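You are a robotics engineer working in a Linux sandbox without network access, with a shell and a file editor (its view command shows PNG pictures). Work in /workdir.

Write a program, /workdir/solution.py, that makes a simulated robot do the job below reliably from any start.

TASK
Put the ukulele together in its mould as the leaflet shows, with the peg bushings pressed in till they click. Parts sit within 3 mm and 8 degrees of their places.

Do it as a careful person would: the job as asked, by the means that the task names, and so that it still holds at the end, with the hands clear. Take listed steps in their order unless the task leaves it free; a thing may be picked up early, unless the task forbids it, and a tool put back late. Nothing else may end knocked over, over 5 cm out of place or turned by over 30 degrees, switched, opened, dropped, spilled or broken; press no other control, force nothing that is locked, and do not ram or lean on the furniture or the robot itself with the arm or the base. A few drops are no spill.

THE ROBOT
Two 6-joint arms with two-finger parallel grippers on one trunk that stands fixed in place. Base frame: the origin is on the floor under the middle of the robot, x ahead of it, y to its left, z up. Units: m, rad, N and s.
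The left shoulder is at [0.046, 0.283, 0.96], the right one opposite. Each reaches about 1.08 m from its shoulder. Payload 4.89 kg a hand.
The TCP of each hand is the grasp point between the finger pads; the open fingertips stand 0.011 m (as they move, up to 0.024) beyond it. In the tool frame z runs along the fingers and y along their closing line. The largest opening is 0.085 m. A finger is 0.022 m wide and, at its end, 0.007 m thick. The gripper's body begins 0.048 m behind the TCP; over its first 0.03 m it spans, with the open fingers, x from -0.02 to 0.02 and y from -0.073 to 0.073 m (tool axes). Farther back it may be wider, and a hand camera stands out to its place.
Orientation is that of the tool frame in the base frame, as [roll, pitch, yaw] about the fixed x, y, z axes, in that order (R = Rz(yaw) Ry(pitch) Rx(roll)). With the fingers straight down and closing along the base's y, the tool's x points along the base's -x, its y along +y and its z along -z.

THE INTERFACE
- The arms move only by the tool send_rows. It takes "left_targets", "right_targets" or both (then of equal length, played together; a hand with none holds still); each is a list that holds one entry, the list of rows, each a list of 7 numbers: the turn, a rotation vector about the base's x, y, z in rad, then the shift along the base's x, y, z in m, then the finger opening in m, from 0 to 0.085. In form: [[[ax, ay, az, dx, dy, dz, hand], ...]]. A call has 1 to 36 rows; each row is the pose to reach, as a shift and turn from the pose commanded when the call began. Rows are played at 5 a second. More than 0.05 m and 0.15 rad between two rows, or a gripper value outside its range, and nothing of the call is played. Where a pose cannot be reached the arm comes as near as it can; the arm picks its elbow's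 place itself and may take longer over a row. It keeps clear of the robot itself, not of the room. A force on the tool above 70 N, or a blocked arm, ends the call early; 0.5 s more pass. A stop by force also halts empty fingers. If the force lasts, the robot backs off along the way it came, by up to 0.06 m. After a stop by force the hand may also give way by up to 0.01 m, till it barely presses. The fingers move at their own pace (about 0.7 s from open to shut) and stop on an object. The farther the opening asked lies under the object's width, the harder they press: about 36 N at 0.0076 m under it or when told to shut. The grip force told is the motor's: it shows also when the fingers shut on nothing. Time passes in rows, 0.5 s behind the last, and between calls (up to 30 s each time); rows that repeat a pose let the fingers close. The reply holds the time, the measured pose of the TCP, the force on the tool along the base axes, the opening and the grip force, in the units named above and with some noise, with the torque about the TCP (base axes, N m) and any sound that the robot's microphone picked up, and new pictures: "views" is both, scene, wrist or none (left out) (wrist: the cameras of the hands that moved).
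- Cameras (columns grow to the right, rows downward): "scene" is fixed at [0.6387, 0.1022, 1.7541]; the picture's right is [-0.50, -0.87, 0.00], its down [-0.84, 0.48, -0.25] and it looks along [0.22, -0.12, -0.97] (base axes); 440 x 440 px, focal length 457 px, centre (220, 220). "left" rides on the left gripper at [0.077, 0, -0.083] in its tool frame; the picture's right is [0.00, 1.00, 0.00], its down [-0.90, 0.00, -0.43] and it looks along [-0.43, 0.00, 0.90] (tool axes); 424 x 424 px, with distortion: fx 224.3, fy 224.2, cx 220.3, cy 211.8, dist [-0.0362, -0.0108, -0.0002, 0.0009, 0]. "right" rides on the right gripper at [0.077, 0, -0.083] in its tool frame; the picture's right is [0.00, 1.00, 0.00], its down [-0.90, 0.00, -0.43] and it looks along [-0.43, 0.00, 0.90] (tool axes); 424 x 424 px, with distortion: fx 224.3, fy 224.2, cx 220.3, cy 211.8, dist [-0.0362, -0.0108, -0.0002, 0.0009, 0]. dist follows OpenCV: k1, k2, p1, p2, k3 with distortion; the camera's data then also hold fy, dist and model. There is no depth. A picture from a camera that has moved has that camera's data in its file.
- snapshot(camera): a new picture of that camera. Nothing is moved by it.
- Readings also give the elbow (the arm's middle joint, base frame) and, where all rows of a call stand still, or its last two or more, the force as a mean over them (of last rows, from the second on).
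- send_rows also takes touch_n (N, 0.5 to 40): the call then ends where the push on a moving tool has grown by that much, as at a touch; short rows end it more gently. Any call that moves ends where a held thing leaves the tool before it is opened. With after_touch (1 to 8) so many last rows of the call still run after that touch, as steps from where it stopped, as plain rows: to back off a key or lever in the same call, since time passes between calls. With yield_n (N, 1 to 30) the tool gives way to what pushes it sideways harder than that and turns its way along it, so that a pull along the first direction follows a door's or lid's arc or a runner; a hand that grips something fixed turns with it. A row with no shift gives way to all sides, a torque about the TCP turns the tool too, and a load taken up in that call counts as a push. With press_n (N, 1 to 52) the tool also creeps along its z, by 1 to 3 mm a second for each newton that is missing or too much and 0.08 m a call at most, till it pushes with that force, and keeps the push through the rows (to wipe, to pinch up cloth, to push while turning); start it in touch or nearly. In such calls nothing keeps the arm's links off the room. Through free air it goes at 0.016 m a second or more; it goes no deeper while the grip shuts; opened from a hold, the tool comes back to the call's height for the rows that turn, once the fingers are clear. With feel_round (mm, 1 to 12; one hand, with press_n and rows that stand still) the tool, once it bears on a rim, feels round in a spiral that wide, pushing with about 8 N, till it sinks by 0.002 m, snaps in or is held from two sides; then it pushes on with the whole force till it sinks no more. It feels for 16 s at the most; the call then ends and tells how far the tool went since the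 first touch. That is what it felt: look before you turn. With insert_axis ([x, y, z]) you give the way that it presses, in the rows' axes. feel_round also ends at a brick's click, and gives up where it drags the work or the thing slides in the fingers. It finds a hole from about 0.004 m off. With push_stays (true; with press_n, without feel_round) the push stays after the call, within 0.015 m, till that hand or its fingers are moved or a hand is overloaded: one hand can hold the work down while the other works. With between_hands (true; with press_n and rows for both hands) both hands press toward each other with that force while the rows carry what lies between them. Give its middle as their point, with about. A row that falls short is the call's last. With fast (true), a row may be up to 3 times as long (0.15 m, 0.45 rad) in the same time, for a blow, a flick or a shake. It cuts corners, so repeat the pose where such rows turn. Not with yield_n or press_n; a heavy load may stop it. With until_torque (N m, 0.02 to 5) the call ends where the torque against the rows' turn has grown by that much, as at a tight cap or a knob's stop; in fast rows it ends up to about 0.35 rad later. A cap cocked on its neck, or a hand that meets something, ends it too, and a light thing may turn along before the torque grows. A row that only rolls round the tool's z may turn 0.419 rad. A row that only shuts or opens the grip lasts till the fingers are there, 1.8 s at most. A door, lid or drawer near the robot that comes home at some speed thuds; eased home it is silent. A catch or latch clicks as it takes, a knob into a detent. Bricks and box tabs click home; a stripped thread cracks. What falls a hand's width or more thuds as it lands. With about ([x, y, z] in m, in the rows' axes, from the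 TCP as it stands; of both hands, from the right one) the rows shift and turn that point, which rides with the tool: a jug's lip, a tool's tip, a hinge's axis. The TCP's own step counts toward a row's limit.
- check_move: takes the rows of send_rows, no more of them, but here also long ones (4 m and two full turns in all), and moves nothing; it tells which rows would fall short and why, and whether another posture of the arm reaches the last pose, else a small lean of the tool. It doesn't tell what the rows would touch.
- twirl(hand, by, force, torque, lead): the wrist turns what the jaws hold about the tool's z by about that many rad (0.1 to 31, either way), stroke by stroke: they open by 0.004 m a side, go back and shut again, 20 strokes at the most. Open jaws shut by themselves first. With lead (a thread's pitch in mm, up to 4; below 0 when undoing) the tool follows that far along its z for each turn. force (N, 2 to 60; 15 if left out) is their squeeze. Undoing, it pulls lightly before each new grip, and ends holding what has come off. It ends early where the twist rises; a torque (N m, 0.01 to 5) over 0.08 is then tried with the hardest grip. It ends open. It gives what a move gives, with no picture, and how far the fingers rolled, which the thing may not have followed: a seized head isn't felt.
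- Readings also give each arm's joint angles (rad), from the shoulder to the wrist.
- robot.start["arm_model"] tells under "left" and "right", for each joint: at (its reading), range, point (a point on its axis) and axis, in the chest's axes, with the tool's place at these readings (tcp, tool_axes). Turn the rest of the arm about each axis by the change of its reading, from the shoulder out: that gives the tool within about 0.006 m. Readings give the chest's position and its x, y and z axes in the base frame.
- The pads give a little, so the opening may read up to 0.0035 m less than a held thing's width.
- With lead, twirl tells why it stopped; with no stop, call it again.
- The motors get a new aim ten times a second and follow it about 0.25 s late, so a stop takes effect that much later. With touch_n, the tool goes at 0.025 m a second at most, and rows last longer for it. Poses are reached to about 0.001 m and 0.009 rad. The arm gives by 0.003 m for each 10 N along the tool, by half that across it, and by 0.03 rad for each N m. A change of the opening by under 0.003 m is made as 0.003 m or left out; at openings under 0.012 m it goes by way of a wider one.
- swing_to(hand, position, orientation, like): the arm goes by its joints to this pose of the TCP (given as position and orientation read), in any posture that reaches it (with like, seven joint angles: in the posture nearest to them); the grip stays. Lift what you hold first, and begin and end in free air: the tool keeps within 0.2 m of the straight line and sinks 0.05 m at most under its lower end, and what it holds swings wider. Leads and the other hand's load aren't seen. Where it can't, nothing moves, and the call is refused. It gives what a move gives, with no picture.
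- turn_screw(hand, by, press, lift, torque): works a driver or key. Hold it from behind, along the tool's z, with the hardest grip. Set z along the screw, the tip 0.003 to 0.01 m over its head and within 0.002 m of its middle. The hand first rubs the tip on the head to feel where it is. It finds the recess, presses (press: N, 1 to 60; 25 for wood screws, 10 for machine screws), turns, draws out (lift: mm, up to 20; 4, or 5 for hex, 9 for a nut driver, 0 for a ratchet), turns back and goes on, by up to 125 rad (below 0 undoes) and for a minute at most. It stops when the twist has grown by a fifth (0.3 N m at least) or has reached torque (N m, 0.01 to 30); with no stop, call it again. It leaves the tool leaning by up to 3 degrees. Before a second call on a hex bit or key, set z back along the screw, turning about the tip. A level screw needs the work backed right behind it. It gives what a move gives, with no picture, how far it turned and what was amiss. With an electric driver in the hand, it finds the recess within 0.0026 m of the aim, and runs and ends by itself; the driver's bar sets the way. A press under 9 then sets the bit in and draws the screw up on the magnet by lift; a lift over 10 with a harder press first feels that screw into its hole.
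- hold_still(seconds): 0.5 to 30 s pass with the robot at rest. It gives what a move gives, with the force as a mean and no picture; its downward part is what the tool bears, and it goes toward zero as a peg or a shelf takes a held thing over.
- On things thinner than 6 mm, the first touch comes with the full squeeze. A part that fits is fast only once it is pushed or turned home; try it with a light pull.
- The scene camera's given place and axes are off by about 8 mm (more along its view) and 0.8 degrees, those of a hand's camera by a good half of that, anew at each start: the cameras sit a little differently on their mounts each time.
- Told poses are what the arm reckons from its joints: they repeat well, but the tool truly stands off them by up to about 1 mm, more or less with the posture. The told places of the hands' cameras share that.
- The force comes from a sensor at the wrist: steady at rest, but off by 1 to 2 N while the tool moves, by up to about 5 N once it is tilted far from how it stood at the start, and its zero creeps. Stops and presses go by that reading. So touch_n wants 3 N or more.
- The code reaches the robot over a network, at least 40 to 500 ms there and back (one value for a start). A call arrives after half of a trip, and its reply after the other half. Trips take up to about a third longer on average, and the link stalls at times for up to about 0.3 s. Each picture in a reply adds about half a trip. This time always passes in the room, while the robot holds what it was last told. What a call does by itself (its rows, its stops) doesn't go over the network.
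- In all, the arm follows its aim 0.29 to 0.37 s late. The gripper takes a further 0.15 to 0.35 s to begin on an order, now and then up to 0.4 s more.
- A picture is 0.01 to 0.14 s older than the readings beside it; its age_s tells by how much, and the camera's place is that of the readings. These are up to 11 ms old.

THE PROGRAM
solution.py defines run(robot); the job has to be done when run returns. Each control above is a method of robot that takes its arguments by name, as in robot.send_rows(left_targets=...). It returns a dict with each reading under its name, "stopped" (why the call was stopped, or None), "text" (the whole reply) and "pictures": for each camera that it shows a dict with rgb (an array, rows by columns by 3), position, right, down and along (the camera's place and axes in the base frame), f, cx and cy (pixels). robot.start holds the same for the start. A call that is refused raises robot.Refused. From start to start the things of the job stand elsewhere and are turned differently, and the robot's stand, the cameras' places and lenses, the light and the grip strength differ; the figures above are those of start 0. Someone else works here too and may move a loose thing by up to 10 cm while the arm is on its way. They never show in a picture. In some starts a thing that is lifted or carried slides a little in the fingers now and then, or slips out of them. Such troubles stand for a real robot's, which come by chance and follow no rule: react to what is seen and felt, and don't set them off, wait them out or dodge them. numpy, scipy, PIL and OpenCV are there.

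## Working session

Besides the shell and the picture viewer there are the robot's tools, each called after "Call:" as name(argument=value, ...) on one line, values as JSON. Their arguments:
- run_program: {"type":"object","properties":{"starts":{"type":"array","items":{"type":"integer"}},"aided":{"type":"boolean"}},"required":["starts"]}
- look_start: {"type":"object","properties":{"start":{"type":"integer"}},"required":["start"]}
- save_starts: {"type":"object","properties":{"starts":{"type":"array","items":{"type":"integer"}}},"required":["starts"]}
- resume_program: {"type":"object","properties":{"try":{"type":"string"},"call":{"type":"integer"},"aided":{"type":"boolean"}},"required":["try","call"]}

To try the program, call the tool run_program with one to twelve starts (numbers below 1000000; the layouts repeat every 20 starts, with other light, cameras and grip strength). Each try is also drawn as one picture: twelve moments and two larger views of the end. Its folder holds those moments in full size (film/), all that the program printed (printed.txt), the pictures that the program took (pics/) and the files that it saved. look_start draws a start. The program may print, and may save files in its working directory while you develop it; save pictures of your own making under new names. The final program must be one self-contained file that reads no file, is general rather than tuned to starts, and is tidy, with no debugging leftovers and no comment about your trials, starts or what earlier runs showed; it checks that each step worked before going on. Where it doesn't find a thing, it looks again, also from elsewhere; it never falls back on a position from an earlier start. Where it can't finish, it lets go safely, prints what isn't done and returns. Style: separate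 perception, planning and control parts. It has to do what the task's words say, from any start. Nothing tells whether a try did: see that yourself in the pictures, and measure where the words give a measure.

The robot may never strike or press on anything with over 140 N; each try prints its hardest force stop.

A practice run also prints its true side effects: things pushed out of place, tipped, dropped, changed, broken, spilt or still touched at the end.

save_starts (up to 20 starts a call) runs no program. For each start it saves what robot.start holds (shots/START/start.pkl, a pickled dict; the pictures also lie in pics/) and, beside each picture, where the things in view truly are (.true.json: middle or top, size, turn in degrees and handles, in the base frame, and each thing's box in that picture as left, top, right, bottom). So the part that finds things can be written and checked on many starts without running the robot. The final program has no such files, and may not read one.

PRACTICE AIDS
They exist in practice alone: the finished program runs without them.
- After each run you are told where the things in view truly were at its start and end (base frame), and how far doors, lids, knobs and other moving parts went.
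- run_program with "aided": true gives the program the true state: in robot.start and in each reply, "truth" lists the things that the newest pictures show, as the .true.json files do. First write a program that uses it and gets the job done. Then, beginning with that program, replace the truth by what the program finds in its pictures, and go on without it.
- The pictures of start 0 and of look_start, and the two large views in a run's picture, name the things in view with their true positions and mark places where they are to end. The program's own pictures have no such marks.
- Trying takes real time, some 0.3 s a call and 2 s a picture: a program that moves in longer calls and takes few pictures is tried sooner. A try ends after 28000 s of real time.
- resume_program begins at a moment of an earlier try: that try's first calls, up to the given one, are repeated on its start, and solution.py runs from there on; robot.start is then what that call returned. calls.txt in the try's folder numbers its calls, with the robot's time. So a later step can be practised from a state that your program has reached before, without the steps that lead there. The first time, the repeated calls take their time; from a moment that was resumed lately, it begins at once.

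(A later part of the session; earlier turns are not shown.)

```bash
cd /workdir/dev; cat build.sh; cat src/a_base.py src/c_edges.py src/d_hand.py src/e_picture.py
```

```text
#!/bin/bash
# build.sh [experiment.py] : concatenates src into solution.py; an experiment file replaces run()
cd /workdir/dev; cat src/*.py $1 > ../solution.py; python -m py_compile ../solution.py && rm -rf ../__pycache__; wc -l ../solution.py
"""Assembles the soprano ukulele in its mould, in the order of the leaflet.

The file has five parts: geometry, the kit's drawings, perception, planning and control.
Lengths are in metres and angles in radians, except in the drawings, which are in millimetres.
"""
from dataclasses import dataclass, field
from functools import lru_cache

import cv2
import numpy as np
from scipy.interpolate import CubicSpline
from scipy.spatial import ConvexHull
from scipy.spatial.transform import Rotation

# ======================================================================================
# Geometry
# ======================================================================================

MM = 1e-3
DEG = np.pi / 180
X, Y, Z = np.eye(3)


def unit(v):
    v = np.asarray(v, float)
    return v / np.maximum(np.linalg.norm(v, axis=-1, keepdims=True), 1e-12)


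def turn(vector):
    """The rotation matrix of a rotation vector."""
    return Rotation.from_rotvec(np.asarray(vector, float)).as_matrix()


def turn_vector(matrix):
    return Rotation.from_matrix(matrix).as_rotvec()


def wrap(angle, period=2 * np.pi):
    return (angle + period / 2) % period - period / 2


def heading(angle):
    return np.array([np.cos(angle), np.sin(angle), 0.0])


def bearing(vector):
    return float(np.arctan2(vector[1], vector[0]))


class Pose:
    """A rigid placement: position p and rotation matrix R."""

    def __init__(self, p=(0, 0, 0), R=None):
        self.p = np.array(p, float)
        self.R = np.eye(3) if R is None else np.array(R, float)

    @staticmethod
    def level(p, yaw):
        return Pose(p, turn(Z * yaw))

    def __matmul__(self, other):
        return Pose(self.p + self.R @ other.p, self.R @ other.R)

    def __call__(self, points):
        return np.asarray(points) @ self.R.T + self.p

    @property
    def inv(self):
        return Pose(-self.p @ self.R, self.R.T)

    @property
    def yaw(self):
        return bearing(self.R[:, 0])

    @property
    def tilt(self):
        return float(np.arccos(np.clip(self.R[2, 2], -1, 1)))

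    def shifted(self, step):
        return Pose(self.p + step, self.R)

    def nudged(self, twist):
        """This pose shifted along and turned about its own axes."""
        return self @ Pose(twist[:3], turn(twist[3:]))


@dataclass
class Edges:
    """Sample points on the outlines that a part shows, in the part's own frame."""
    point: np.ndarray
    tangent: np.ndarray
    outward: np.ndarray
    tint: np.ndarray

    @staticmethod
    def join(parts):
        return Edges(*(np.concatenate([getattr(e, name) for e in parts])
                       for name in ("point", "tangent", "outward", "tint")))

    def only(self, chosen):
        return Edges(self.point[chosen], self.tangent[chosen], self.outward[chosen],
                     self.tint[chosen])


# How the inside of an outline differs from its outside, as weights on log red, green, blue.
LIGHTER = np.array([0.35, 0.45, 0.2])
DARKER = -LIGHTER
REDDER = np.array([1.0, -1.0, 0.0])
WARMER = np.array([0.7, 0.0, -0.7])
EITHER = np.zeros(3)


class Outline:
    """A level line through corners (mm), with the inside on its left.

    With a depth it is the top of a wall. Where that wall faces the camera, 'facing' says
    whether its "top" edge, its "foot" or "none" of them is to be matched.
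    """

    def __init__(self, corners, z, tint, closed=True, depth=0.0, facing="top", pitch=2.0,
                 margin=0.8):
        corners = np.asarray(corners, float)
        ends = np.roll(corners, -1, 0)
        points, tangents = [], []
        for a, b in list(zip(corners, ends))[:None if closed else -1]:
            length = np.linalg.norm(b - a)
            count = max(1, round((length - 2 * margin) / pitch))
            at = margin + (np.arange(count) + 0.5) / count * (length - 2 * margin)
            points.append(a + np.outer(at / length, b - a))
            tangents.append(np.tile(unit(b - a), (count, 1)))
        points, tangents = np.concatenate(points), np.concatenate(tangents)
        tangents = np.c_[tangents, np.zeros(len(points))]
        self.edges = Edges(np.c_[points, np.full(len(points), z)] * MM, tangents,
                           np.cross(tangents, Z), np.tile(tint, (len(points), 1)))
        self.depth, self.facing = depth * MM, facing

    def __call__(self, eye):
        e = self.edges
        if self.facing == "top":
            return e
        faces = np.sum((eye - e.point) * e.outward, 1) > 0
        if self.facing == "none":
            return e.only(~faces)
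        return Edges(e.point - np.outer(faces, Z * self.depth), e.tangent, e.outward, e.tint)


def ring(x, y, diameter, z, tint, count=14, **wall):
    angles = np.arange(count) * 2 * np.pi / count
    radius = diameter / 2 / np.cos(np.pi / count)
    corners = np.c_[x + radius * np.cos(angles), y + radius * np.sin(angles)]
    return Outline(corners, z, tint, pitch=99, margin=0, **wall)


def box(x, y, length, width, z, tint, **wall):
    corners = np.array([(-1, -1), (1, -1), (1, 1), (-1, 1)]) * (length / 2, width / 2) + (x, y)
    return Outline(corners, z, tint, **wall)


def both_sides(corners, z, tint, **wall):
    """An open line on the side of negative y, and its mirror image."""
    corners = np.asarray(corners, float)
    return [Outline(c, z, tint, closed=False, **wall) for c in (corners, corners[::-1] * (1, -1))]


def curve(knots, inset=0.0, count=90):
    """A smooth line through the knots, moved to its left by inset."""
    knots = np.asarray(knots, float)
    marks = np.r_[0, np.cumsum(np.linalg.norm(np.diff(knots, axis=0), axis=1))]
    spline, at = CubicSpline(marks, knots), np.linspace(0, marks[-1], count)
    return spline(at) + inset * unit(spline(at, 1))[:, ::-1] * (-1, 1)


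class Shape:
    """The outlines by which a part is recognised."""

    def __init__(self, *outlines):
        self.outlines = outlines

    def __call__(self, eye):
        return Edges.join([outline(eye) for outline in self.outlines])


def line(a, b, outward, tint, count=8):
    """A straight edge from a to b (mm) that is always in view."""
    points = np.linspace(a, b, count) * MM
    edges = Edges(points, *(np.tile(v, (count, 1)) for v in (unit(np.subtract(b, a)), outward, tint)))
    return lambda eye: edges


def prism(corners, low, high):
    """The corner points of an upright convex piece."""
    return np.array([(x, y, z) for z in (low, high) for x, y in corners]) * MM


def block(x, y, length, width, low, high):
    return prism(np.array([(-1, -1), (1, -1), (1, 1), (-1, 1)]) * (length / 2, width / 2) + (x, y), low, high)


def turned(*profile, x=0.0, y=0.0):
    """The points of a convex piece with round sections, each given as (diameter, z)."""
    angles = np.arange(24) * np.pi / 12
    return np.array([(x + d / 2 * np.cos(a), y + d / 2 * np.sin(a), z) for d, z in profile for a in angles]) * MM


class Silhouette:
    """The outer outline of convex pieces, as seen from any side."""

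    def __init__(self, pieces, tint, pitch=1.2):
        self.pieces, self.tint, self.pitch = pieces, tint, pitch * MM

    def __call__(self, eye):
        ahead = unit(np.concatenate(self.pieces).mean(0) - eye)
        across = np.linalg.svd(ahead[None])[2][1:]
        across[1] = np.cross(ahead, across[0])

        def flat(points):
            return np.float32(1e3 * (points - eye) @ across.T / ((points - eye) @ ahead)[:, None])

        rims = [piece[cv2.convexHull(flat(piece), returnPoints=False)[:, 0]] for piece in self.pieces]
        found = []
        for rim in rims:
            steps = np.roll(rim, -1, 0) - rim
            seen = np.linalg.norm(np.cross(steps, ahead), axis=1) + 1e-9
            marks = np.r_[0, np.cumsum(seen)]
            at = np.arange(self.pitch / 2, marks[-1], self.pitch)
            side = np.searchsorted(marks, at) - 1
            points = rim[side] + steps[side] * ((at - marks[side]) / seen[side])[:, None]
            edges = Edges(points, unit(steps[side]), unit(np.cross(steps[side], points - eye)),
                          np.tile(self.tint, (len(at), 1)))
            others = [flat(other) for other in rims if other is not rim]
            found.append(edges.only(np.array([
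                all(cv2.pointPolygonTest(other, tuple(map(float, p)), True) < -4 for other in others)
                for p in flat(points)], bool)))
        return Edges.join(found)


# The gripper, in its tool frame.
CAMERA_MOUNT = Pose([0.0769, 0, -0.0834], [[0, -0.9026, -0.4305], [1, 0, 0], [0, -0.4305, 0.9026]])
WIDEST = 0.085
FINGER_WIDTH = 0.022


def fingertip(opening):
    """How far the fingertips stand beyond the TCP; they swing forward as they close."""
    return np.sqrt(0.0575 ** 2 - (0.037 - (WIDEST - opening) / 2) ** 2) - 0.033


def hand_pieces(opening):
    """The gripper as convex pieces: fingers, their links, the body and the camera."""
    y, tip = opening / 2 / MM, fingertip(opening) / MM
    sections = [
        (11, [(y, tip), (y + 7, tip), (y + 7, tip - 38), (y, tip - 38)]),
        (8, [(y + 7, tip - 4), (y + 13, tip - 8), (y + 16, tip - 38), (y + 2, tip - 38)]),
        (14, [(y + 2, tip - 36), (y + 14, tip - 36), (y + 31, tip - 48), (y + 31, tip - 57), (y + 2, tip - 52)]),
        (20, [(y + 1, tip - 42), (y + 8, tip - 38), (y + 15, tip - 45), (21, -78), (6, -74)]),
        (14, [(y + 20, tip - 47), (y + 31, tip - 48), (58 + y / 4, -62 - y / 2), (58 + y / 4, -95), (28, -90)]),
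    ]
    pieces = [np.array([(x, side * a, b) for x in (-half, half) for a, b in corners]) * MM
              for half, corners in sections for side in (-1, 1)]
    return pieces + [block(0, 0, 62, 32, -80, -58), turned((76, -63), (76, -190))]


CAMERA_HOUSING = block(70, 0, 64, 56, -135, -70)


def finger_edges(opening):
    """The edges of the finger pads that stand out against the room."""
    y, tip = opening / 2 / MM, fingertip(opening) / MM
    lines = []
    for side in (-1, 1):
        lines += [line((-11, side * y, tip - 7), (-11, side * y, tip - 30), -X, DARKER),
                  line((-5, side * y, tip), (5, side * y, tip), Z, DARKER, 5)]
    return Shape(*lines)
# ======================================================================================
# Perception
# ======================================================================================

def told_pose(data):
    axes = np.transpose([data["right"], data["down"], data["along"]])
    return Pose(data["position"], Rotation.from_matrix(axes).as_matrix())


class Picture:
    """A picture with its lens and the pose of its camera (x right, y down, z ahead)."""

    def __init__(self, data, camera, tool=None, opening=None):
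        self.camera, self.tool, self.opening = camera, tool, opening
        self.rgb = np.asarray(data["rgb"], np.float32)
        self.log = np.log(cv2.GaussianBlur(self.rgb, (0, 0), 0.6) + 12)
        self.focal = np.array([data["f"], data.get("fy", data["f"])])
        self.centre = np.array([data["cx"], data["cy"]]) - 0.5
        self.distortion = np.array(data.get("dist", np.zeros(5)), float)
        self.clear = np.ones(self.rgb.shape[:2], np.uint8)

    def pixels(self, points):
        """Where points, given in the camera's frame, show in the picture."""
        depth = np.maximum(points[..., 2], 5 * MM)
        x, y = points[..., 0] / depth, points[..., 1] / depth
        k1, k2, p1, p2, k3 = self.distortion
        r = np.minimum(x * x + y * y, 3.0)
        gain = 1 + r * (k1 + r * (k2 + r * k3))
        bent = np.stack([x * gain + 2 * p1 * x * y + p2 * (r + 2 * x * x),
                         y * gain + p1 * (r + 2 * y * y) + 2 * p2 * x * y], -1)
        return bent * self.focal + self.centre

    def project(self, points):
        return self.pixels(self.camera.inv(points))

    def hide(self, pose, pieces, margin=2):
        """Notes that these pieces cover what lies behind them."""
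        placed = self.camera.inv @ pose
        for piece in pieces:
            points = placed(piece)
            points = points[points[:, 2] > 0.01]
            if len(points) > 2:
                outline = cv2.convexHull(np.int32(np.rint(self.pixels(points))))
                cv2.fillConvexPoly(self.clear, outline, 0)
                cv2.polylines(self.clear, [outline], True, 0, 2 * margin + 1)

    def sample(self, image, pixels, how=cv2.INTER_LINEAR):
        grid = np.asarray(pixels, np.float32).reshape(len(pixels), -1, 2)
        values = cv2.remap(image, grid, None, how)
        return values.reshape(pixels.shape[:-1] + image.shape[2:])

    def shows(self, pixels):
        size = np.array(self.clear.shape[::-1])
        inside = np.all((pixels > 4) & (pixels < size - 5), -1)
        return inside & (self.sample(self.clear, pixels, cv2.INTER_NEAREST) > 0)

    def normals(self, edges, placed):
        """The pixels of the edges of a part (placed in the camera's frame) and their normals."""
        at = self.pixels(placed(edges.point))
        along = self.pixels(placed(edges.point + edges.tangent * 0.2 * MM)) - at
        out = self.pixels(placed(edges.point + edges.outward * 0.2 * MM)) - at
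        normal = unit(along[:, ::-1] * (1, -1))
        return at, normal * np.where(np.sum(normal * out, 1) < 0, -1, 1)[:, None]

    def find_edges(self, at, normal, tint, span):
        """Looks along each normal for a step of the right tint.

        Returns how far out each step lies, in pixels, and a weight that is 0 where none is.
        """
        offsets = np.arange(-span - 1.5, span + 1.6, 0.5)
        line = at[:, None] + offsets[None, :, None] * normal[:, None]
        side = normal[:, None, ::-1] * (0.7, -0.7)
        colour = sum(self.sample(self.rgb, line + k * side, cv2.INTER_CUBIC) for k in (-1, 0, 1)) / 3
        log = np.log(np.maximum(colour, 0) + 12)
        change = log[:, :-4] - log[:, 4:]
        right_way = np.einsum("nkc,nc->nk", change, tint)
        right_way += ~tint.any(1)[:, None] * np.abs(change).mean(2)
        slope = np.linalg.norm(colour[:, :-4] + colour[:, 1:-3] - colour[:, 3:-1] - colour[:, 4:], axis=2)
        offsets = offsets[2:-2]
        peak = (slope[:, 1:-1] >= slope[:, :-2]) & (slope[:, 1:-1] > slope[:, 2:])
        merit = np.sqrt(np.maximum(right_way[:, 1:-1], 0)) * peak
        merit *= np.exp(-0.5 * (offsets[1:-1] / (0.8 * span)) ** 2)
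        best = np.argmax(merit, 1) + 1
        rows = np.arange(len(at))
        low, mid, high = (slope[rows, best + k] for k in (-1, 0, 1))
        between = 0.25 * (low - high) / np.minimum(low - 2 * mid + high, -1e-6)
        weight = np.clip((right_way[rows, best] - 0.04) / 0.12, 0, 1) * peak[rows, best - 1]
        return offsets[best] + np.clip(between, -0.25, 0.25), weight


@dataclass
class Fit:
    """What a fit found: its values, the share of edges matched and how sure the values are."""
    values: np.ndarray
    match: float
    seen: int
    spread: np.ndarray


def fit_edges(views, prior, spans=(5, 3, 2, 1.5, 1.5), start=None):
    """Finds the values that lay model edges on the edges in pictures.

    Each view is (picture, shape, place), where place(values) is the pose of the shape in
    that camera's frame. The values are expected near 0, give or take 'prior'.
    """
    prior = np.asarray(prior, float)
    values = np.zeros(len(prior)) if start is None else np.array(start, float)
    free = np.flatnonzero(prior > 0)
    spread = prior.copy()
    for span in spans:
        slopes, offsets, weights = [np.zeros((0, len(free)))], [np.zeros(0)], [np.zeros(0)]
        for picture, shape, place in views:
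            placed = place(values)
            edges = shape(placed.inv.p)
            edges = edges.only(picture.shows(picture.pixels(placed(edges.point))))
            if not len(edges.point):
                continue
            at, normal = picture.normals(edges, placed)
            offset, weight = picture.find_edges(at, normal, edges.tint, span)
            steps = np.eye(len(prior))[free] * 1e-5
            moved = [picture.pixels(place(values + step)(edges.point)) - at for step in steps]
            slopes.append(np.einsum("pnk,nk->np", np.reshape(moved, (-1, len(at), 2)), normal) / 1e-5)
            offsets.append(offset)
            weights.append(weight)
        slope, offset, weight = map(np.concatenate, (slopes, offsets, weights))
        step = np.zeros(len(free))
        for softness in (1.0, 0.5, 0.3, 0.25, 0.25):
            miss = offset - slope @ step
            trust = weight / (1 + (miss / (softness * span)) ** 2) ** 2 / EDGE_NOISE ** 2
            normal_matrix = slope.T @ (slope * trust[:, None]) + np.diag(prior[free] ** -2)
            step = np.linalg.solve(normal_matrix,
                                   slope.T @ (trust * offset) - values[free] / prior[free] ** 2)
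        values[free] += step
        spread[free] = np.sqrt(np.diag(np.linalg.inv(normal_matrix)))
    matched = (np.abs(offset - slope @ step) < 0.8) & (weight > 0.2)
    return Fit(values, float(matched.sum() / max(len(matched), 1)), len(matched), spread)


EDGE_NOISE = 0.5
```

```bash
cd /workdir/dev; cat src/m_kinematics.py src/n_relief.py src/s_arm.py
```

```text
# ======================================================================================
# Planning
# ======================================================================================

def leaning(azimuth, lean, camera_ahead=True):
    """A tool that points down and by 'lean' toward 'azimuth', and closes across that way.

    With the camera ahead, a lean of 25 degrees makes it look straight down.
    """
    down = np.diag([1.0, -1, -1] if camera_ahead else [-1.0, 1, -1])
    return turn(Z * azimuth) @ turn(-Y * lean) @ down


def looking(target, distance, R):
    """The tool pose with orientation R whose camera has the target in mid-picture."""
    camera = Pose(R=R) @ CAMERA_MOUNT
    return Pose(target - camera(Z * distance), R)


class Kinematics:
    """One arm in closed form.

    A posture is the azimuth of the arm's plane, the place of the first wrist joint in that
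    plane, and the three wrist angles. Between two postures in reach, all lie in reach.
    """
    SPIN_MARGIN = 0.03
    STRETCH_MARGIN = 0.005

    def __init__(self, start, side):
        model = start["arm_model"][side]
        chest = Pose(start["chest position"], np.transpose(start["chest axes"]))
        base, shoulder, _, elbow, wrist, bend, _ = chest(np.array(model["point"]))
        across = chest.R @ model["axis"][1]
        across *= np.sign(across[1])
        tcp, along = chest(model["tcp"]), chest.R @ model["tool_axes"][2]
        self.base = base
        self.offset = (bend - base) @ across
        self.hand = (tcp - bend) @ along
        self.link = np.linalg.norm(tcp - self.hand * along - bend)
        self.span = sum(np.linalg.norm(np.cross(a - b, across)) for a, b in ((elbow, shoulder), (wrist, elbow)))
        self.spin = model["range"][6][1]

    def posture(self, pose):
        along = pose.R[:, 2]
        centre = pose.p - self.hand * along - self.base
        azimuth = bearing(centre) - np.arcsin(self.offset / max(np.hypot(*centre[:2]), 0.2))
        ahead, across = heading(azimuth), heading(azimuth + np.pi / 2)
        link = unit(np.cross(along, across))
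        wrist = centre - self.link * link
        return np.array([azimuth, wrist @ ahead, wrist[2], np.arctan2(link[2], link @ ahead),
                         np.arcsin(along @ across), np.arctan2(link @ pose.R[:, 1], -link @ pose.R[:, 0])])

    def pose(self, posture):
        azimuth, out, up, pitch, bend, spin = posture
        ahead, across = heading(azimuth), heading(azimuth + np.pi / 2)
        link = np.cos(pitch) * ahead + np.sin(pitch) * Z
        along = np.cos(bend) * np.cross(across, link) + np.sin(bend) * across
        R = np.c_[-link, np.cross(link, along), along] @ turn(Z * spin)
        centre = out * ahead + up * Z + self.offset * across + self.link * link
        return Pose(self.base + centre + self.hand * along, R)

    def reaches(self, *poses):
        for pose in poses:
            _, out, up, pitch, bend, spin = self.posture(pose)
            if (not 0.25 < np.hypot(out, up) < self.span - self.STRETCH_MARGIN or abs(bend) > 1.2
                    or abs(spin) > self.spin - self.SPIN_MARGIN or not -1.0 < pitch < 1.7):
                return False
        return True

    def in_reach(self, pose):
        """The pose, drawn toward the shoulder if it is too far."""
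        posture = self.posture(pose)
        posture[1:3] *= min(1.0, (self.span - self.STRETCH_MARGIN) / np.hypot(*posture[1:3]))
        return self.pose(posture)

    def route(self, start, end):
        """Poses from start to end, a row apart, that begin and end gently."""
        a, b = self.posture(start), self.posture(end)
        probe = [self.pose(a + (b - a) * k / 8) for k in range(9)]
        steps = [p.inv @ q for p, q in zip(probe, probe[1:])]
        rows = 8 * max(max(np.linalg.norm(s.p) / 0.046, np.linalg.norm(turn_vector(s.R)) / 0.14) for s in steps)
        pace = np.ones(int(rows) + 2)
        pace[[0, -1]] = 0.5
        return [self.pose(a + (b - a) * part) for part in np.cumsum(pace) / pace.sum()]


def cloud(pieces, pitch):
    """Points all over convex pieces, about a pitch apart."""
    found = []
    for piece in pieces:
        faces = piece[ConvexHull(piece, qhull_options="QJ").simplices]
        count = int(np.ptp(piece, axis=0).max() / pitch) + 2
        shares = np.array([(i, j, count - i - j) for i in range(count + 1) for j in range(count + 1 - i)]) / count
        points = np.r_[piece, (shares @ faces).reshape(-1, 3)]
        found.append(points[np.unique(np.floor(points / pitch), axis=0, return_index=True)[1]])
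        found.append(piece)
    return np.concatenate(found)


@lru_cache(maxsize=None)
def hand_cloud(opening_mm):
    """Points on the two finger ends, and on the rest of the hand."""
    pieces = hand_pieces(opening_mm * MM)
    return cloud(pieces[:2], 1.5 * MM), cloud(pieces[2:] + [CAMERA_HOUSING], 7 * MM)


class Relief:
    """How high things stand on the bench, as a map."""
    CORNER, SIZE = np.array([0.2, -0.8]), (1600, 1200)

    def __init__(self, floor, pieces):
        self.heights = np.full(self.SIZE, floor, np.float32)
        for piece in sorted(pieces, key=lambda piece: piece[:, 2].max()):
            outline = cv2.convexHull(np.int32((piece[:, :2] - self.CORNER) / MM * 16))
            cv2.fillConvexPoly(self.heights, outline, float(max(piece[:, 2].max(), floor)), shift=4)
        self.widened = {0: self.heights}

    def height(self, points, margin_mm=0):
        """The height of the highest thing within the margin of each point."""
        if margin_mm not in self.widened:
            disc = cv2.getStructuringElement(cv2.MORPH_ELLIPSE, (2 * margin_mm + 1,) * 2)
            self.widened[margin_mm] = cv2.dilate(self.heights, disc)
        cells = np.clip(np.rint((points[..., :2] - self.CORNER) / MM).astype(int), 0, np.array(self.SIZE[::-1]) - 1)
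        return self.widened[margin_mm][cells[..., 1], cells[..., 0]]

    def clearance(self, points, margin_mm=0):
        return float(np.min(points[..., 2] - self.height(points, margin_mm)))


def safe_route(model, relief, start, end, points):
    """A route that rises just enough for the points, given in the tool frame, to clear everything."""
    def raised(pose, level):
        return model.in_reach(pose.shifted(Z * max(0.0, level - pose(points)[:, 2].min())))

    for level in relief.heights.min() + np.arange(0.0, 0.26, 0.025):
        first, last = raised(start, level), raised(end, level)
        across = model.route(first, last)
        checked = [first] + across
        checked += [Pose((a.p + b.p) / 2, turn(turn_vector(b.R @ a.R.T) / 2) @ a.R) for a, b in zip(checked, across)]
        if all(relief.clearance(pose(points), 10) > 0.018 for pose in checked):
            break
    rise = model.route(start, first) if np.linalg.norm(first.p - start.p) > MM else []
    sink = model.route(last, end) if np.linalg.norm(last.p - end.p) > MM else []
    return rise + rise[-1:] + across + across[-1:] * bool(sink) + sink


# ======================================================================================
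# Control
# ======================================================================================

class Trouble(Exception):
    """A step did not go as planned."""


class Arm:
    """One arm with its gripper and camera."""

    def __init__(self, robot, side):
        self.robot, self.side = robot, side
        self.model = Kinematics(robot.start, side)
        self.read(robot.start)
        self.mount = self.told_mount = self.pose.inv @ told_pose(robot.start["pictures"][side])
        self.aim, self.asked = self.pose, min(self.opening, WIDEST)
        self.dice = np.random.default_rng(0)

    def read(self, reply):
        R = Rotation.from_euler("xyz", reply[f"{self.side}_orientation"]).as_matrix()
        self.pose = Pose(reply[f"{self.side}_position"], R)
        self.opening = reply[f"{self.side}_gripper_width"]
        self.force = np.array(reply[f"{self.side}_force"])
        self.reply = reply

    def play(self, poses, **options):
        """Sends the poses as rows. Returns why the arm stopped early, or None."""
        for first in range(0, len(poses), 36):
            part = poses[first:first + 36]
            rows = [[*map(float, turn_vector(pose.R @ self.aim.R.T)), *map(float, pose.p - self.aim.p),
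                     float(self.asked)] for pose in part]
            self.read(self.robot.send_rows(**{f"{self.side}_targets": [rows]}, **options))
            stopped = self.reply["stopped"]
            if stopped and "row's line" in stopped:
                way = unit(part[-1].p - self.aim.p)
                self.aim = self.aim.shifted(way * (way @ (self.pose.p - self.aim.p)))
            else:
                self.aim = self.pose if stopped or "press_n" in options else part[-1]
            if stopped:
                return stopped
        return None

    def straight(self, target, pace=0.03):
        swing = turn_vector(target.R @ self.aim.R.T)
        count = int(max(np.linalg.norm(target.p - self.aim.p) / pace, np.linalg.norm(swing) / 0.12)) + 1
        return [Pose(self.aim.p + (target.p - self.aim.p) * part, turn(swing * part) @ self.aim.R)
                for part in np.arange(1, count + 1) / count]

    def move(self, poses):
        stopped = self.play(poses + poses[-1:])
        if stopped:
            raise Trouble(stopped)

    def go(self, target, pace=0.03):
        self.move(self.straight(target, pace))

    def fly(self, target, relief, load=()):
        """Goes to the target over everything; 'load' are points on what the hand holds."""
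        openings = {round(self.opening / MM), round(max(self.asked, self.opening * bool(len(load))) / MM)}
        points = [part for opening in openings for part in hand_cloud(opening)]
        self.move(safe_route(self.model, relief, self.aim, target, np.concatenate([*points, np.reshape(load, (-1, 3))])))

    def feel(self, step, force=3.0, pace=0.004):
        """Moves by step till the tool meets something. Returns whether it did."""
        stopped = self.play(self.straight(self.aim.shifted(step), pace), touch_n=force)
        if stopped and "as much as was asked" not in stopped:
            raise Trouble(stopped)
        return bool(stopped)

    def fingers(self, opening):
        self.asked = float(np.clip(opening, 0, WIDEST))
        self.play([self.aim] * 2)

    def look(self):
        self.shot = self.robot.snapshot(camera=self.side)["pictures"][self.side]
        self.pose = told_pose(self.shot) @ self.told_mount.inv
        return Picture(self.shot, self.pose @ self.mount, self.pose, self.opening)
```

```bash
cd /workdir/dev; cat g2.py; cat z2.py; cat tk.py
```

```text
from tk import *
SETS={'0':'../runs/004_start0/log.pkl','21':'../runs/010_start21/log.pkl'}
K=np.array([(0,0),(0,15),(1,32),(4,43),(12,54),(25,62),(42,64.5),(60,62),(78,56),(94,53),(110,56.5),(130,67),(152,78),(178,82.3),(202,77.5),(220,65),(232,46),(238.3,22),(239.5,0)])*(1,-1)
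KN=unit(np.gradient(K,axis=0))[:,::-1]*(1,-1); KN[0]=(-1,0); KN[-1]=(1,0)
HD=np.array([(-288.7,0),(-285,10),(-281.5,20),(-277,26),(-266,28),(-240,27.5),(-218,26),(-210,23.5),(-205,19.5)])*(1,-1); HN=unit(np.gradient(HD,axis=0))[:,::-1]*(1,-1); HN[0]=(-1,0)
D=dict(nz=37.,nl=16.7,nw=7.2,nu1=-224.1,nu2=-261.,nv=15.,nL=77.2,nW=60.2,nc=-242.6,
 bz=64.1,blk=23.,n1=42.4,n2=178.,nn=7.7,tail=226.7,lo=2.,li=7.5,mu=12.5,m0=7.,m1=10.,
 hz=49.,hd=8.6,h1=-224.,h2=-261.,hv=15.,kz=52.1,w0=22.5,w1=18.0,tu=11.5,t0=5.5,t1=8.7,k1=-15.,k2=-171.5,kd=3.,kh=2.,
 sz=14.5,su=82.2,sd=43.6,pu=163.6,pd=5.2,pv=7.,sn=13.,s0=7.8,s1=10.5,
 fz=16.2,fl=114.5,f0=17.9,f1=23.6,fd=4.5,d1=-35.7,d2=-6.7,d3=31.1,d4=81.2,q1=-96.5,q2=61.2,qd=3.6,
 gz=8.5,gw=24.,gl=70.,gp=5.44,gpd=5.2,gpv=7.,gd=0.,gdd=3.6,gdv=30.,gs=-5.,gsw=3.6,gsl=50.8,
 Fx=11.,Ffar=0.,Ffar2=0.,Ftip=-.5,Fpad=1.5,Fout=6.7,Fbot=38.3,Ftop=2.6,Ftipy=0.)
D.update({f'K{i}':0. for i in range(len(K))}); D.update({f'H{i}':0. for i in range(len(HD))})
SG=dict(nz=.15,bz=.15,kz=.2,sz=.15,fz=.4,Fx=.05,Ffar=.1,Ffar2=.3,Ftip=.4,K0=.01,kh=.5,Ftipy=.3)
def shapes(d,k,w=.085):
    g=type('g',(),d); KK=K+KN*np.array([d[f'K{i}'] for i in range(len(K))])[:,None]
    if k=='nest': return Shape(*[box(u,v,g.nl,g.nw,g.nz,DARKER,pitch=2) for u in(g.nu1,g.nu2) for v in(-g.nv,g.nv)],box(g.nc,0,g.nL,g.nW,g.nz,LIGHTER,pitch=5,margin=4))
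    if k=='body':
        o=curve(KK,g.lo); 
        return Shape(Outline([(g.blk,-45),(g.blk,45)],g.bz,LIGHTER,closed=False,pitch=4),Outline([(g.tail,35),(g.tail,-35)],g.bz,LIGHTER,closed=False,pitch=4),
       *sum([both_sides([(u-g.nn/2,-w),(u-g.nn/2,-w+4)],g.bz,LIGHTER,pitch=1,margin=.5)+both_sides([(u+g.nn/2,-w+4),(u+g.nn/2,-w)],g.bz,LIGHTER,pitch=1,margin=.5) for u,w in((g.n1,61),(g.n2,79))],[]),
       *both_sides(o[4:21],g.bz,LIGHTER,pitch=99),*both_sides(o[25:60],g.bz,LIGHTER,pitch=99),*both_sides(o[64:],g.bz,LIGHTER,pitch=99),
       *both_sides([(g.mu,0),(g.mu,-g.m1),(0,-g.m0)],g.bz,LIGHTER,pitch=1.5,margin=1.5))
    if k=='neck':
        HH=HD+HN*np.array([d[f'H{i}'] for i in range(len(HD))])[:,None]
        return Shape(*[ring(u,v,g.hd,g.hz,DARKER) for u in(g.h1,g.h2) for v in(-g.hv,g.hv)],*both_sides([(-190,-g.w1),(0,-g.w0),(0,-g.t0),(g.tu,-g.t1),(g.tu,0)],g.kz,REDDER,facing='none',pitch=3),
          *both_sides(curve(HH,count=30),g.hz,REDDER,facing='none',pitch=99),*[ring(u,0,g.kd,g.kz+g.kh,LIGHTER,count=10) for u in(g.k1,g.k2)])
    if k=='sb': return Shape(ring(g.su,0,g.sd,g.sz,DARKER,count=40),*[ring(g.pu,k*g.pv,g.pd,g.sz,DARKER) for k in(-3,-1,1,3)],*both_sides(curve(KK)[3:],g.sz,LIGHTER,pitch=99,facing='none'),*both_sides([(g.sn,0),(g.sn,-g.s1),(0,-g.s0)],g.sz,LIGHTER,pitch=1.5,margin=1.5,facing='none'))
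    if k=='fb': return Shape(Outline([(-g.fl,-g.f0),(g.fl,-g.f1),(g.fl,g.f1),(-g.fl,g.f0)],g.fz,REDDER,facing='none',pitch=4),*[ring(u,0,g.fd,g.fz,LIGHTER) for u in(g.d1,g.d2,g.d3,g.d4)],*[ring(u,0,g.qd,g.fz,DARKER) for u in(g.q1,g.q2)])
    if k=='br': return Shape(box(0,0,g.gw,g.gl,g.gz,DARKER,facing='none',margin=3),*[ring(g.gp,k*g.gpv,g.gpd,g.gz,DARKER) for k in(-3,-1,1,3)],*[ring(g.gd,k*g.gdv,g.gdd,g.gz,DARKER) for k in(-1,1)],box(g.gs,0,g.gsw,g.gsl,g.gz,DARKER,pitch=3))
    y,tip=w/2/MM,fingertip(w)/MM; Ls=[]
    for s in(-1,1):
        Ls+=[line((-g.Fx,s*(y+g.Ffar),tip-7),(-g.Fx,s*(y+g.Ffar2),tip-30),-X,DARKER),line((-5,s*(y+g.Ftipy),tip+g.Ftip),(4,s*(y+g.Ftipy),tip+g.Ftip),Z,DARKER,5),
          line((g.Fx,s*(y+g.Fpad),tip-8),(g.Fx,s*(y+g.Fpad),tip-33),-s*Y,LIGHTER),line((g.Fx,s*(y+g.Fout),tip-18),(g.Fx,s*(y+g.Fout),tip-33),s*Y,LIGHTER),
          line((g.Fx,s*(y+2.5),tip-g.Fbot),(g.Fx,s*(y+5.8),tip-g.Fbot),-Z,LIGHTER,4)]
    return Shape(*Ls)
DEP={'nest':'n','body':None}
pose={'0':dict(mould=[.96,-.005,-90],neck=[.885,.0549,-90],sb=[.757,.360,-90],fb=[.7012,-.131,-90],br=[.6995,.0487,20]),
 '21':dict(mould=[.96,-.005,-90],neck=[.885,.0549,-90],sb=[.757,.360,-90],fb=[.713,-.131,-94],br=[.710,.0695,3])}
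use={'0':dict(nest='nest0 nest1 nest3 head2 rest2',body='body2b body2c body1 body3 body2 body0 block2 block3 block0',neck='head0 head2 sb2 heel0 heel1 heel2 heel3 nest1 nest3 block0',sb='sb0 sb2 neckside',fb='fret0 fret2 bush0 bush3',br='pegs0 bridge0 heel1'),
 '21':dict(nest='nestA nestB nestC headA headB t_nest',body='blockA blockB bodyA bodyB bodyC bodyD bodyE',neck='headA headB neckA heelA nestB nestC',sb='sbA sbB sbC headB',fb='fretA fretB barsA',br='bridgeA fretB sbB')}
own=dict(nest='mould',body='mould',neck='neck',sb='sb',fb='fb',br='br')
P={}; V={}
ms0=pickle.load(open('g1.pkl','rb'))[1]
for s,fn in SETS.items():
    for e in pickle.load(open(fn,'rb')):
        t=told(e['pic'])@CAMERA_MOUNT.inv; p=Picture(e['pic'],t@CAMERA_MOUNT,t,e['w']); p.hand=e['hand']; n=(s,e['name'])
        if not any(e['name'] in u.split() for u in use[s].values()): continue
        P[n]=p
    for h in('left','right'):
        ps=[p for n,p in P.items() if n[0]==s and p.hand==h and p.opening>.08][:5]
        f=fit_edges([(p,shapes(D,'F',p.opening),lambda v:CAMERA_MOUNT.nudged(v).inv) for p in ps],[3e-3,3e-3,6e-3,5e-3,5e-3,5e-3],(10,7,5,3,2,1.5)); V['m',s,h]=f.values*1e3; print(s,h,f.values*1e3,f.match)
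        if s=='0': V['m',s,h]=ms0[h]*1e3
    for k in pose[s]: V['p',s,k]=np.zeros(6)
for n in P: V['c',n]=np.zeros(6)
for k in D: V['d',k]=np.array([0.])
SIG={k:{'m':[5]*3+[7]*3,'p':[5,5,.1,.3,.3,10] if k[-1]!='neck' else [5,5,.1,5,3,10],'c':[.2]*3+[.6]*3,'d':[SG.get(k[1],3.)]}[k[0]] for k in V}
idx={};N=0
for k in V: idx[k]=slice(N,N+len(V[k])); N+=len(V[k])
v=np.concatenate(list(V.values())); sig=np.concatenate([SIG[k] for k in V])
dd=lambda v:{k:D[k]+v[idx['d',k]][0] for k in D}
mount=lambda v,n:CAMERA_MOUNT.nudged(v[idx['m',n[0],P[n].hand]]*MM)
cam=lambda v,n:P[n].tool.nudged(v[idx['c',n]]*MM)@mount(v,n)
pp=lambda v,s,k:Pose.level([*pose[s][k][:2],.74],pose[s][k][2]*DEG).nudged(v[idx['p',s,k]]*MM)
place=lambda v,k,n:mount(v,n).inv if k=='F' else cam(v,n).inv@pp(v,n[0],own[k])
pairs=[(k,(s,n)) for s in use for k in use[s] for n in use[s][k].split()]+[('F',n) for n in P if P[n].opening>.08]
for it,span in enumerate((5,4,3,2,1.5,1.5)):
    d=dd(v); S={k:shapes(d,k,.0852) for k in list(own)+['F']}; dS={}
    for key in D:
        d2=dict(d); d2[key]+=1e-3
        for k in S:
            s2=shapes(d2,k,.0852)
            if any(np.shape(a(Z).point)!=np.shape(b(Z).point) or np.any(a(Z).point!=b(Z).point) for a,b in zip(s2.outlines,S[k].outlines)) or any(hasattr(a,'edges') and np.any(a.edges.point!=b.edges.point) for a,b in zip(s2.outlines,S[k].outlines)): dS.setdefault(k,{})[key]=s2
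    Js,R,W,T=[],[],[],[]
    for k,n in pairs:
        p=P[n]; p.clear[:]=1; p.camera=cam(v,n)
        if k!='F': p.hide(p.camera@mount(v,n).inv,hand_pieces(p.opening))
        pl=place(v,k,n); eye=pl.inv.p; e=S[k](eye); sel=p.shows(p.pixels(pl(e.point))); e=e.only(sel)
        if not sel.any(): continue
        at,nm=p.normals(e,pl); off,w=p.find_edges(at,nm,e.tint,span); J=np.zeros((len(at),N),np.float32)
        for key,s2 in dS[k].items():
            pt=s2(eye).point
            if len(pt)==len(sel): J[:,idx['d',key].start]=np.sum((p.pixels(pl(pt[sel]))-at)*nm,1)/1e-3
        for key in [('m',n[0],p.hand)]+([] if k=='F' else [('c',n),('p',n[0],own[k])]):
            for i in range(idx[key].start,idx[key].stop):
                v2=v.copy(); v2[i]+=1e-3; J[:,i]=np.sum((p.pixels(place(v2,k,n)(e.point))-at)*nm,1)/1e-3
        Js.append(J); R.append(off); W.append(w*(.15 if k=='F' else 1)); T+=[(k,n)]*len(at)
    J,R,W=np.concatenate(Js),np.concatenate(R),np.concatenate(W); dv=np.zeros(N)
    for j in range(6):
        r=R-J@dv; t=W/(1+(r/((1 if j<2 else .3)*span))**2)**2/.4**2; H=J.T@(J*t[:,None])+np.diag(sig**-2.); dv=np.linalg.solve(H,J.T@(t*R)-v/sig**2)
    v+=dv; print(span,np.median(abs(r[W>.1])))
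d=dd(v); sd=np.sqrt(np.diag(np.linalg.inv(H)))
print(' '.join(f'{k}={d[k]:.2f}'+(f'({sd[idx["d",k]][0]:.2f})' if sd[idx["d",k]][0]>.2 else '') for k in D if k[0] not in 'KH'))
print('K',np.round((K+KN*np.array([d[f'K{i}'] for i in range(len(K))])[:,None]),2).tolist()); print('H',np.round(HD+HN*np.array([d[f'H{i}'] for i in range(len(HD))])[:,None],2).tolist())
for k in V:
    if k[0]=='m': print(k,v[idx[k]],sd[idx[k]])
    if k[0]=='p': q=pp(v,*k[1:]); print(k,q.p*1e3,round(q.yaw/DEG,2),v[idx[k]][3:5])
print(np.array([v[idx['c',n]] for n in P]).std(0))
print([(k,n,round(float(np.mean(abs(r[m])<.8)),2)) for k,n in pairs if (m:=np.array([t==(k,n) for t in T])).any() and np.mean(abs(r[m])<.8)<.75])
pickle.dump(dict(cams={n:(cam(v,n).p,cam(v,n).R) for n in P},mounts={k[1:]:v[idx[k]]*MM for k in V if k[0]=='m'},poses={k[1:]:(pp(v,*k[1:]).p,pp(v,*k[1:]).R) for k in V if k[0]=='p'},d=d),open('g2.pkl','wb'))
from tk import *
P,Q=survey(); ims=[]
def show(S,poses,inst,mm,z,k=4):
    print([np.round(np.r_[p.p*1e3,p.yaw/DEG],1).tolist() for p in poses])
    c=0
    for po,(_,ps) in zip(poses,inst):
        for p in ps[:2]:
            if c<k: ims.append(zoom(p,po([0,0,z]),mm,marks=[(S,po)])); c+=1
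V0=[P['0'+n] for n in('pegs0','bridge0','heel1','heel0','bush2','block0')]; V1=[P['21'+n] for n in('pegsA','pinsA','heelA','bridgeA','barsA')]
peg=lambda g:Shape(Silhouette([block(0,0,g.bl,g.bw,10,g.bh),turned((g.hd,g.bh),(g.hd,g.hh)),turned((g.sd,g.hh),(g.sd,g.top))],EITHER),ring(0,0,g.hd,g.hh,WARMER),ring(0,0,g.td,g.top,LIGHTER,count=8))
inst=[(Pose.level((.8131,y+.0003,.744),-np.pi/2),V0) for y in(.055,.013,-.029,-.071)]+[(Pose.level((.813,y+.001,.744),-np.pi/2),V1) for y in(.055,.013,-.029,-.071)]
S,po=dimfit(peg,dict(bl=16,bw=6,bh=14,hd=13,hh=25,sd=5,top=51,td=4),inst); show(S,po,inst,28,.028)
pin=lambda g:Shape(Silhouette([turned((g.d0,10),(g.d1,g.z1)),turned(*[(g.hd*np.sqrt(1-t*t),g.hz+t*g.hl/2) for t in(-.9,-.7,-.4,0,.4,.7,.9)])],DARKER),ring(0,0,g.dd,g.dz,LIGHTER,count=8))
inst=[(Pose.level((.7771,y+.0003,.744),0),V0) for y in(.06,.026,-.008,-.042)]+[(Pose.level((.777,y+.001,.744),0),V1) for y in(.06,.026,-.008,-.042)]
S,po=dimfit(pin,dict(d0=4.3,d1=4.6,z1=20,hd=8,hz=24,hl=12,dd=3,dz=30),inst,dict(z1=.01)); show(S,po,inst,15,.02)
bush=lambda g:Shape(Silhouette([turned((g.bd,0),(g.bd,g.fz)),turned((g.fd,g.fz),(g.fd,g.top))],WARMER),ring(0,0,g.hd,g.top,DARKER,count=10))
inst=[(Pose.level((*xy,.754),0),[P['0'+n] for n in('bush0','bush2','bush3','fret0','fret2','pegs0')]) for xy in((.813,-.159),(.801,-.188),(.813,-.231))]+[(Pose.level((*xy,.754),0),[P['21'+n] for n in('bushA','barsA','fretA','pinsA')]) for xy in((.808,-.150),(.805,-.189),(.814,-.223))]
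S,po=dimfit(bush,dict(bd=8.2,fz=7.5,fd=12.5,top=9.5,hd=5.6),inst,spans=(4,3,2,1.5)); show(S,po,inst,12,.005)
for xy,d in(((.777,-.115),dict(w=4.8,l=36,h=9.)),((.777,-.2),dict(w=3.2,l=50,h=11.))):
    inst=[(Pose.level((*xy,.751),0),[P['0'+n] for n in('bush0','bush2','bush3','fret0','fret2','pegs0')]),(Pose.level((*xy,.751),0),[P['21'+n] for n in('bushA','barsA','fretA','pinsA')])]
    S,po=dimfit(lambda g:Silhouette([block(0,0,g.w,g.l,3,g.h)],LIGHTER),d,inst,psig=(1,1,.1,1,1,10)); show(S,po,inst,28,.005,1)
for xy,yaw,d in(((1.025,.117),1,dict(w=7,l=122,h=11.5)),((1.074,.113),5,dict(w=7,l=158,h=11.5))):
    inst=[(Pose.level((*xy,.748),yaw*DEG),[P['0'+n] for n in('braces2','rest2','block2','nest1','head2','nest3','block3')])]
    S,po=dimfit(lambda g:Silhouette([block(0,0,g.w,g.l,0,g.h)],WARMER,2.5),d,inst,psig=(1,1,.1,1,1,10)); show(S,po,inst,85,.005,1)
br=lambda g:Shape(Silhouette([block(0,0,g.w,g.l,0,g.h)],REDDER,2),*[ring(g.gp,k*7,5.1,g.h,-REDDER) for k in(-3,-1,1,3)],*[ring(g.gd,k*30,3.5,g.h,-REDDER) for k in(-1,1)],box(g.gs,0,g.sw,50.7,g.h,DARKER,pitch=3))
inst=[(Pose.level((.6994,.049,.74),20.3*DEG),[P['0'+n] for n in('pegs0','bridge0','heel1')]),(Pose.level((.7103,.0704,.74),3.2*DEG),[P['21'+n] for n in('bridgeA','fretB','sbB')])]
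S,po=dimfit(br,dict(w=24,l=70,h=8.5,gp=5.5,gd=0,gs=-6,sw=3.5),inst,psig=(1,1,.1,1,1,10)); show(S,po,inst,40,.005,4)
tile(ims,'a')
# dev toolkit
import sys,os,pickle,glob
for f in sorted(glob.glob('/workdir/dev/src/*.py')): exec(compile(open(f).read(),f,'exec'))
from PIL import Image,ImageDraw
np.set_printoptions(suppress=True,linewidth=200,precision=2)
def told(pic):
    u,_,v=np.linalg.svd(np.array([pic['right'],pic['down'],pic['along']]).T); return Pose(pic['position'],u@v)
def overlay(pic,items,scale=4,pad=15,size=None,gamma=.8):
    """items: (shape, placed in camera frame)"""
    A=[]
    for shape,placed in items:
        e=shape(placed.inv.p); e=e.only(pic.shows(pic.pixels(placed(e.point))))
        if len(e.point)==0: continue
        at,n=pic.normals(e,placed); off,w=pic.find_edges(at,n,e.tint,1.5); A.append((at,(abs(off)<.8)&(w>.2)))
    at=np.concatenate([a for a,_ in A]) if A else np.array([[0,0],[423,423.]]); ok=np.concatenate([a for _,a in A]) if A else np.zeros(2,bool)
    lo=np.maximum(at.min(0)-pad,0).astype(int); hi=np.minimum(at.max(0)+pad,pic.rgb.shape[0]).astype(int)
    if size: scale=size/(hi-lo).max()
    im=Image.fromarray((255*(pic.rgb/255)**gamma).astype(np.uint8)).crop((*lo,*hi)); im=im.resize((int(im.width*scale),int(im.height*scale)),Image.BICUBIC); d=ImageDraw.Draw(im)
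    for p,o in zip((at-lo+.5)*scale,ok): d.ellipse([p[0]-1,p[1]-1,p[0]+1,p[1]+1],fill=(0,255,255) if o else (255,0,255))
    return im
def tile(ims,out,W=1320,names=None):
    x=y=h=0; pos=[]
    for i in ims:
        if x+i.width>W and x>0: x=0;y+=h;h=0
        pos.append((x,y)); x+=i.width; h=max(h,i.height)
    M=Image.new('RGB',(W,y+h))
    for k,(i,p) in enumerate(zip(ims,pos)):
        M.paste(i,p)
        if names: ImageDraw.Draw(M).text((p[0]+2,p[1]+2),str(names[k]),fill=(255,255,0))
    M.save(f'/workdir/v/{out}.png')
def survey():
    G=pickle.load(open('/workdir/dev/g2.pkl','rb')); P={}
    for s,fn in {'0':'004_start0','21':'010_start21','0b':'005_start0'}.items():
        for e in pickle.load(open(f'/workdir/runs/{fn}/log.pkl','rb')):
            m=CAMERA_MOUNT.nudged(G['mounts'][s.rstrip('b'),e['hand']]); t=told(e['pic'])@CAMERA_MOUNT.inv; n=(s,e['name'])
            if n in G['cams']: t=Pose(*G['cams'][n])@m.inv
            P[s+e['name']]=Picture(e['pic'],t@m,t,e['w'])
    return P,{k:Pose(*v) for k,v in G['poses'].items()}
def zoom(p,point,mm=30,size=330,gamma=.7,marks=()):
    c=p.project(np.array(point,float)); r=mm*MM*p.focal[0]/p.camera.inv(np.array(point,float))[2]; s=size/(2*r)
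    M=np.array([[s,0,size/2-s*c[0]],[0,s,size/2-s*c[1]]]); o=cv2.warpAffine(p.rgb,M,(size,size),flags=cv2.INTER_CUBIC)
    im=Image.fromarray((255*(np.clip(o,0,255)/255)**gamma).astype(np.uint8)); d=ImageDraw.Draw(im)
    for shape,pose in marks:
        e=shape(pose.inv(p.camera.p))
        if len(e.point):
            for u in p.project(pose(e.point))@M[:,:2].T+M[:,2]: d.ellipse([u[0]-.8,u[1]-.8,u[0]+.8,u[1]+.8],fill='cyan')
    return im
def orthoview(p,pose,z,u0,u1,v0,v1,res=.1,step=5,gamma=.6,plane='xy'):
    U,V=np.meshgrid(np.arange(u0,u1,res),np.arange(v0,v1,res)); P=pose(np.stack([U,V,0*U+z] if plane=='xy' else [U,0*U+z,-V] if plane=='xz' else [0*U+z,U,-V],-1)*MM)
    o=cv2.remap(p.rgb,p.project(P).astype(np.float32),None,cv2.INTER_CUBIC)
    im=Image.fromarray((255*(np.clip(o,0,255)/255)**gamma).astype(np.uint8)); d=ImageDraw.Draw(im)
    for u in range(-300,300,step):
        d.text(((u-u0)/res-8,14),str(u),fill='yellow'); d.text((0,(u-v0)/res-5),str(u),fill='yellow')
        for v in range(-100,100,step):
            x,y=(u-u0)/res,(v-v0)/res; d.line([x-2,y,x+2,y],fill='cyan'); d.line([x,y-2,x,y+2],fill='cyan')
    return im
def dimfit(make,D,inst,sig={},psig=(1,1,.1,1,1,1),spans=(3,2,1.5,1.5),hide=True):
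    """inst: [(pose,[pictures])]; fits dims and poses by nearest model point"""
    keys=list(D); n=len(keys); v=np.zeros(n+6*len(inst)); s=np.r_[[sig.get(k,2.) for k in keys],np.tile(psig,len(inst))]
    dd=lambda v:{k:D[k]+v[i] for i,k in enumerate(keys)}; po=lambda v,i:inst[i][0].nudged(v[n+6*i:n+6*i+6]*MM)
    def model(S,v,i,p):
        pl=p.camera.inv@po(v,i); e=S(pl.inv.p); return e,*p.normals(e,pl)
    for span in spans:
        S=make(type('g',(),dd(v))); obs=[]
        for i,(_,ps) in enumerate(inst):
            for p in ps:
                if hide: p.clear[:]=1; p.hide(p.tool,hand_pieces(p.opening))
                e,at,nm=model(S,v,i,p); ok=p.shows(at)
                if ok.any(): off,w=p.find_edges(at[ok],nm[ok],e.tint[ok],span); obs.append((i,p,at[ok],nm[ok],off,w))
        def res(v,only=None):
            S=make(type('g',(),dd(v))); out=[]
            for i,p,at,nm,off,w in obs:
                if only is not None and i!=only: out.append(0*off); continue
                e,a2,n2=model(S,v,i,p); j=(((at[:,None]-a2)**2).sum(2)+20*(1-nm@n2.T)).argmin(1); out.append(np.sum((a2[j]-at)*unit(n2[j]+nm),1))
            return np.concatenate(out)
        J=np.array([np.clip(res(v+np.eye(len(v))[k]*.1,None if k<n else (k-n)//6)/.1,-4,4) for k in range(len(v))]).T; R=np.concatenate([o[4] for o in obs]); W=np.concatenate([o[5] for o in obs]); dv=0*v
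        for j in range(6):
            r=R-J@dv; t=W/(1+(r/((1 if j<2 else .35)*span))**2)**2/.4**2; H=J.T@(J*t[:,None])+np.diag(s**-2.); dv=np.linalg.solve(H,J.T@(t*R)-v/s**2)
        v+=dv
    sd=np.sqrt(np.diag(np.linalg.inv(H))); print(' '.join(f'{k}={x:.2f}({e:.2f})' for (k,x),e in zip(dd(v).items(),sd)),'match',np.mean((abs(r)<.8)&(W>.2)).round(2))
    return make(type('g',(),dd(v))),[po(v,i) for i in range(len(inst))]
```

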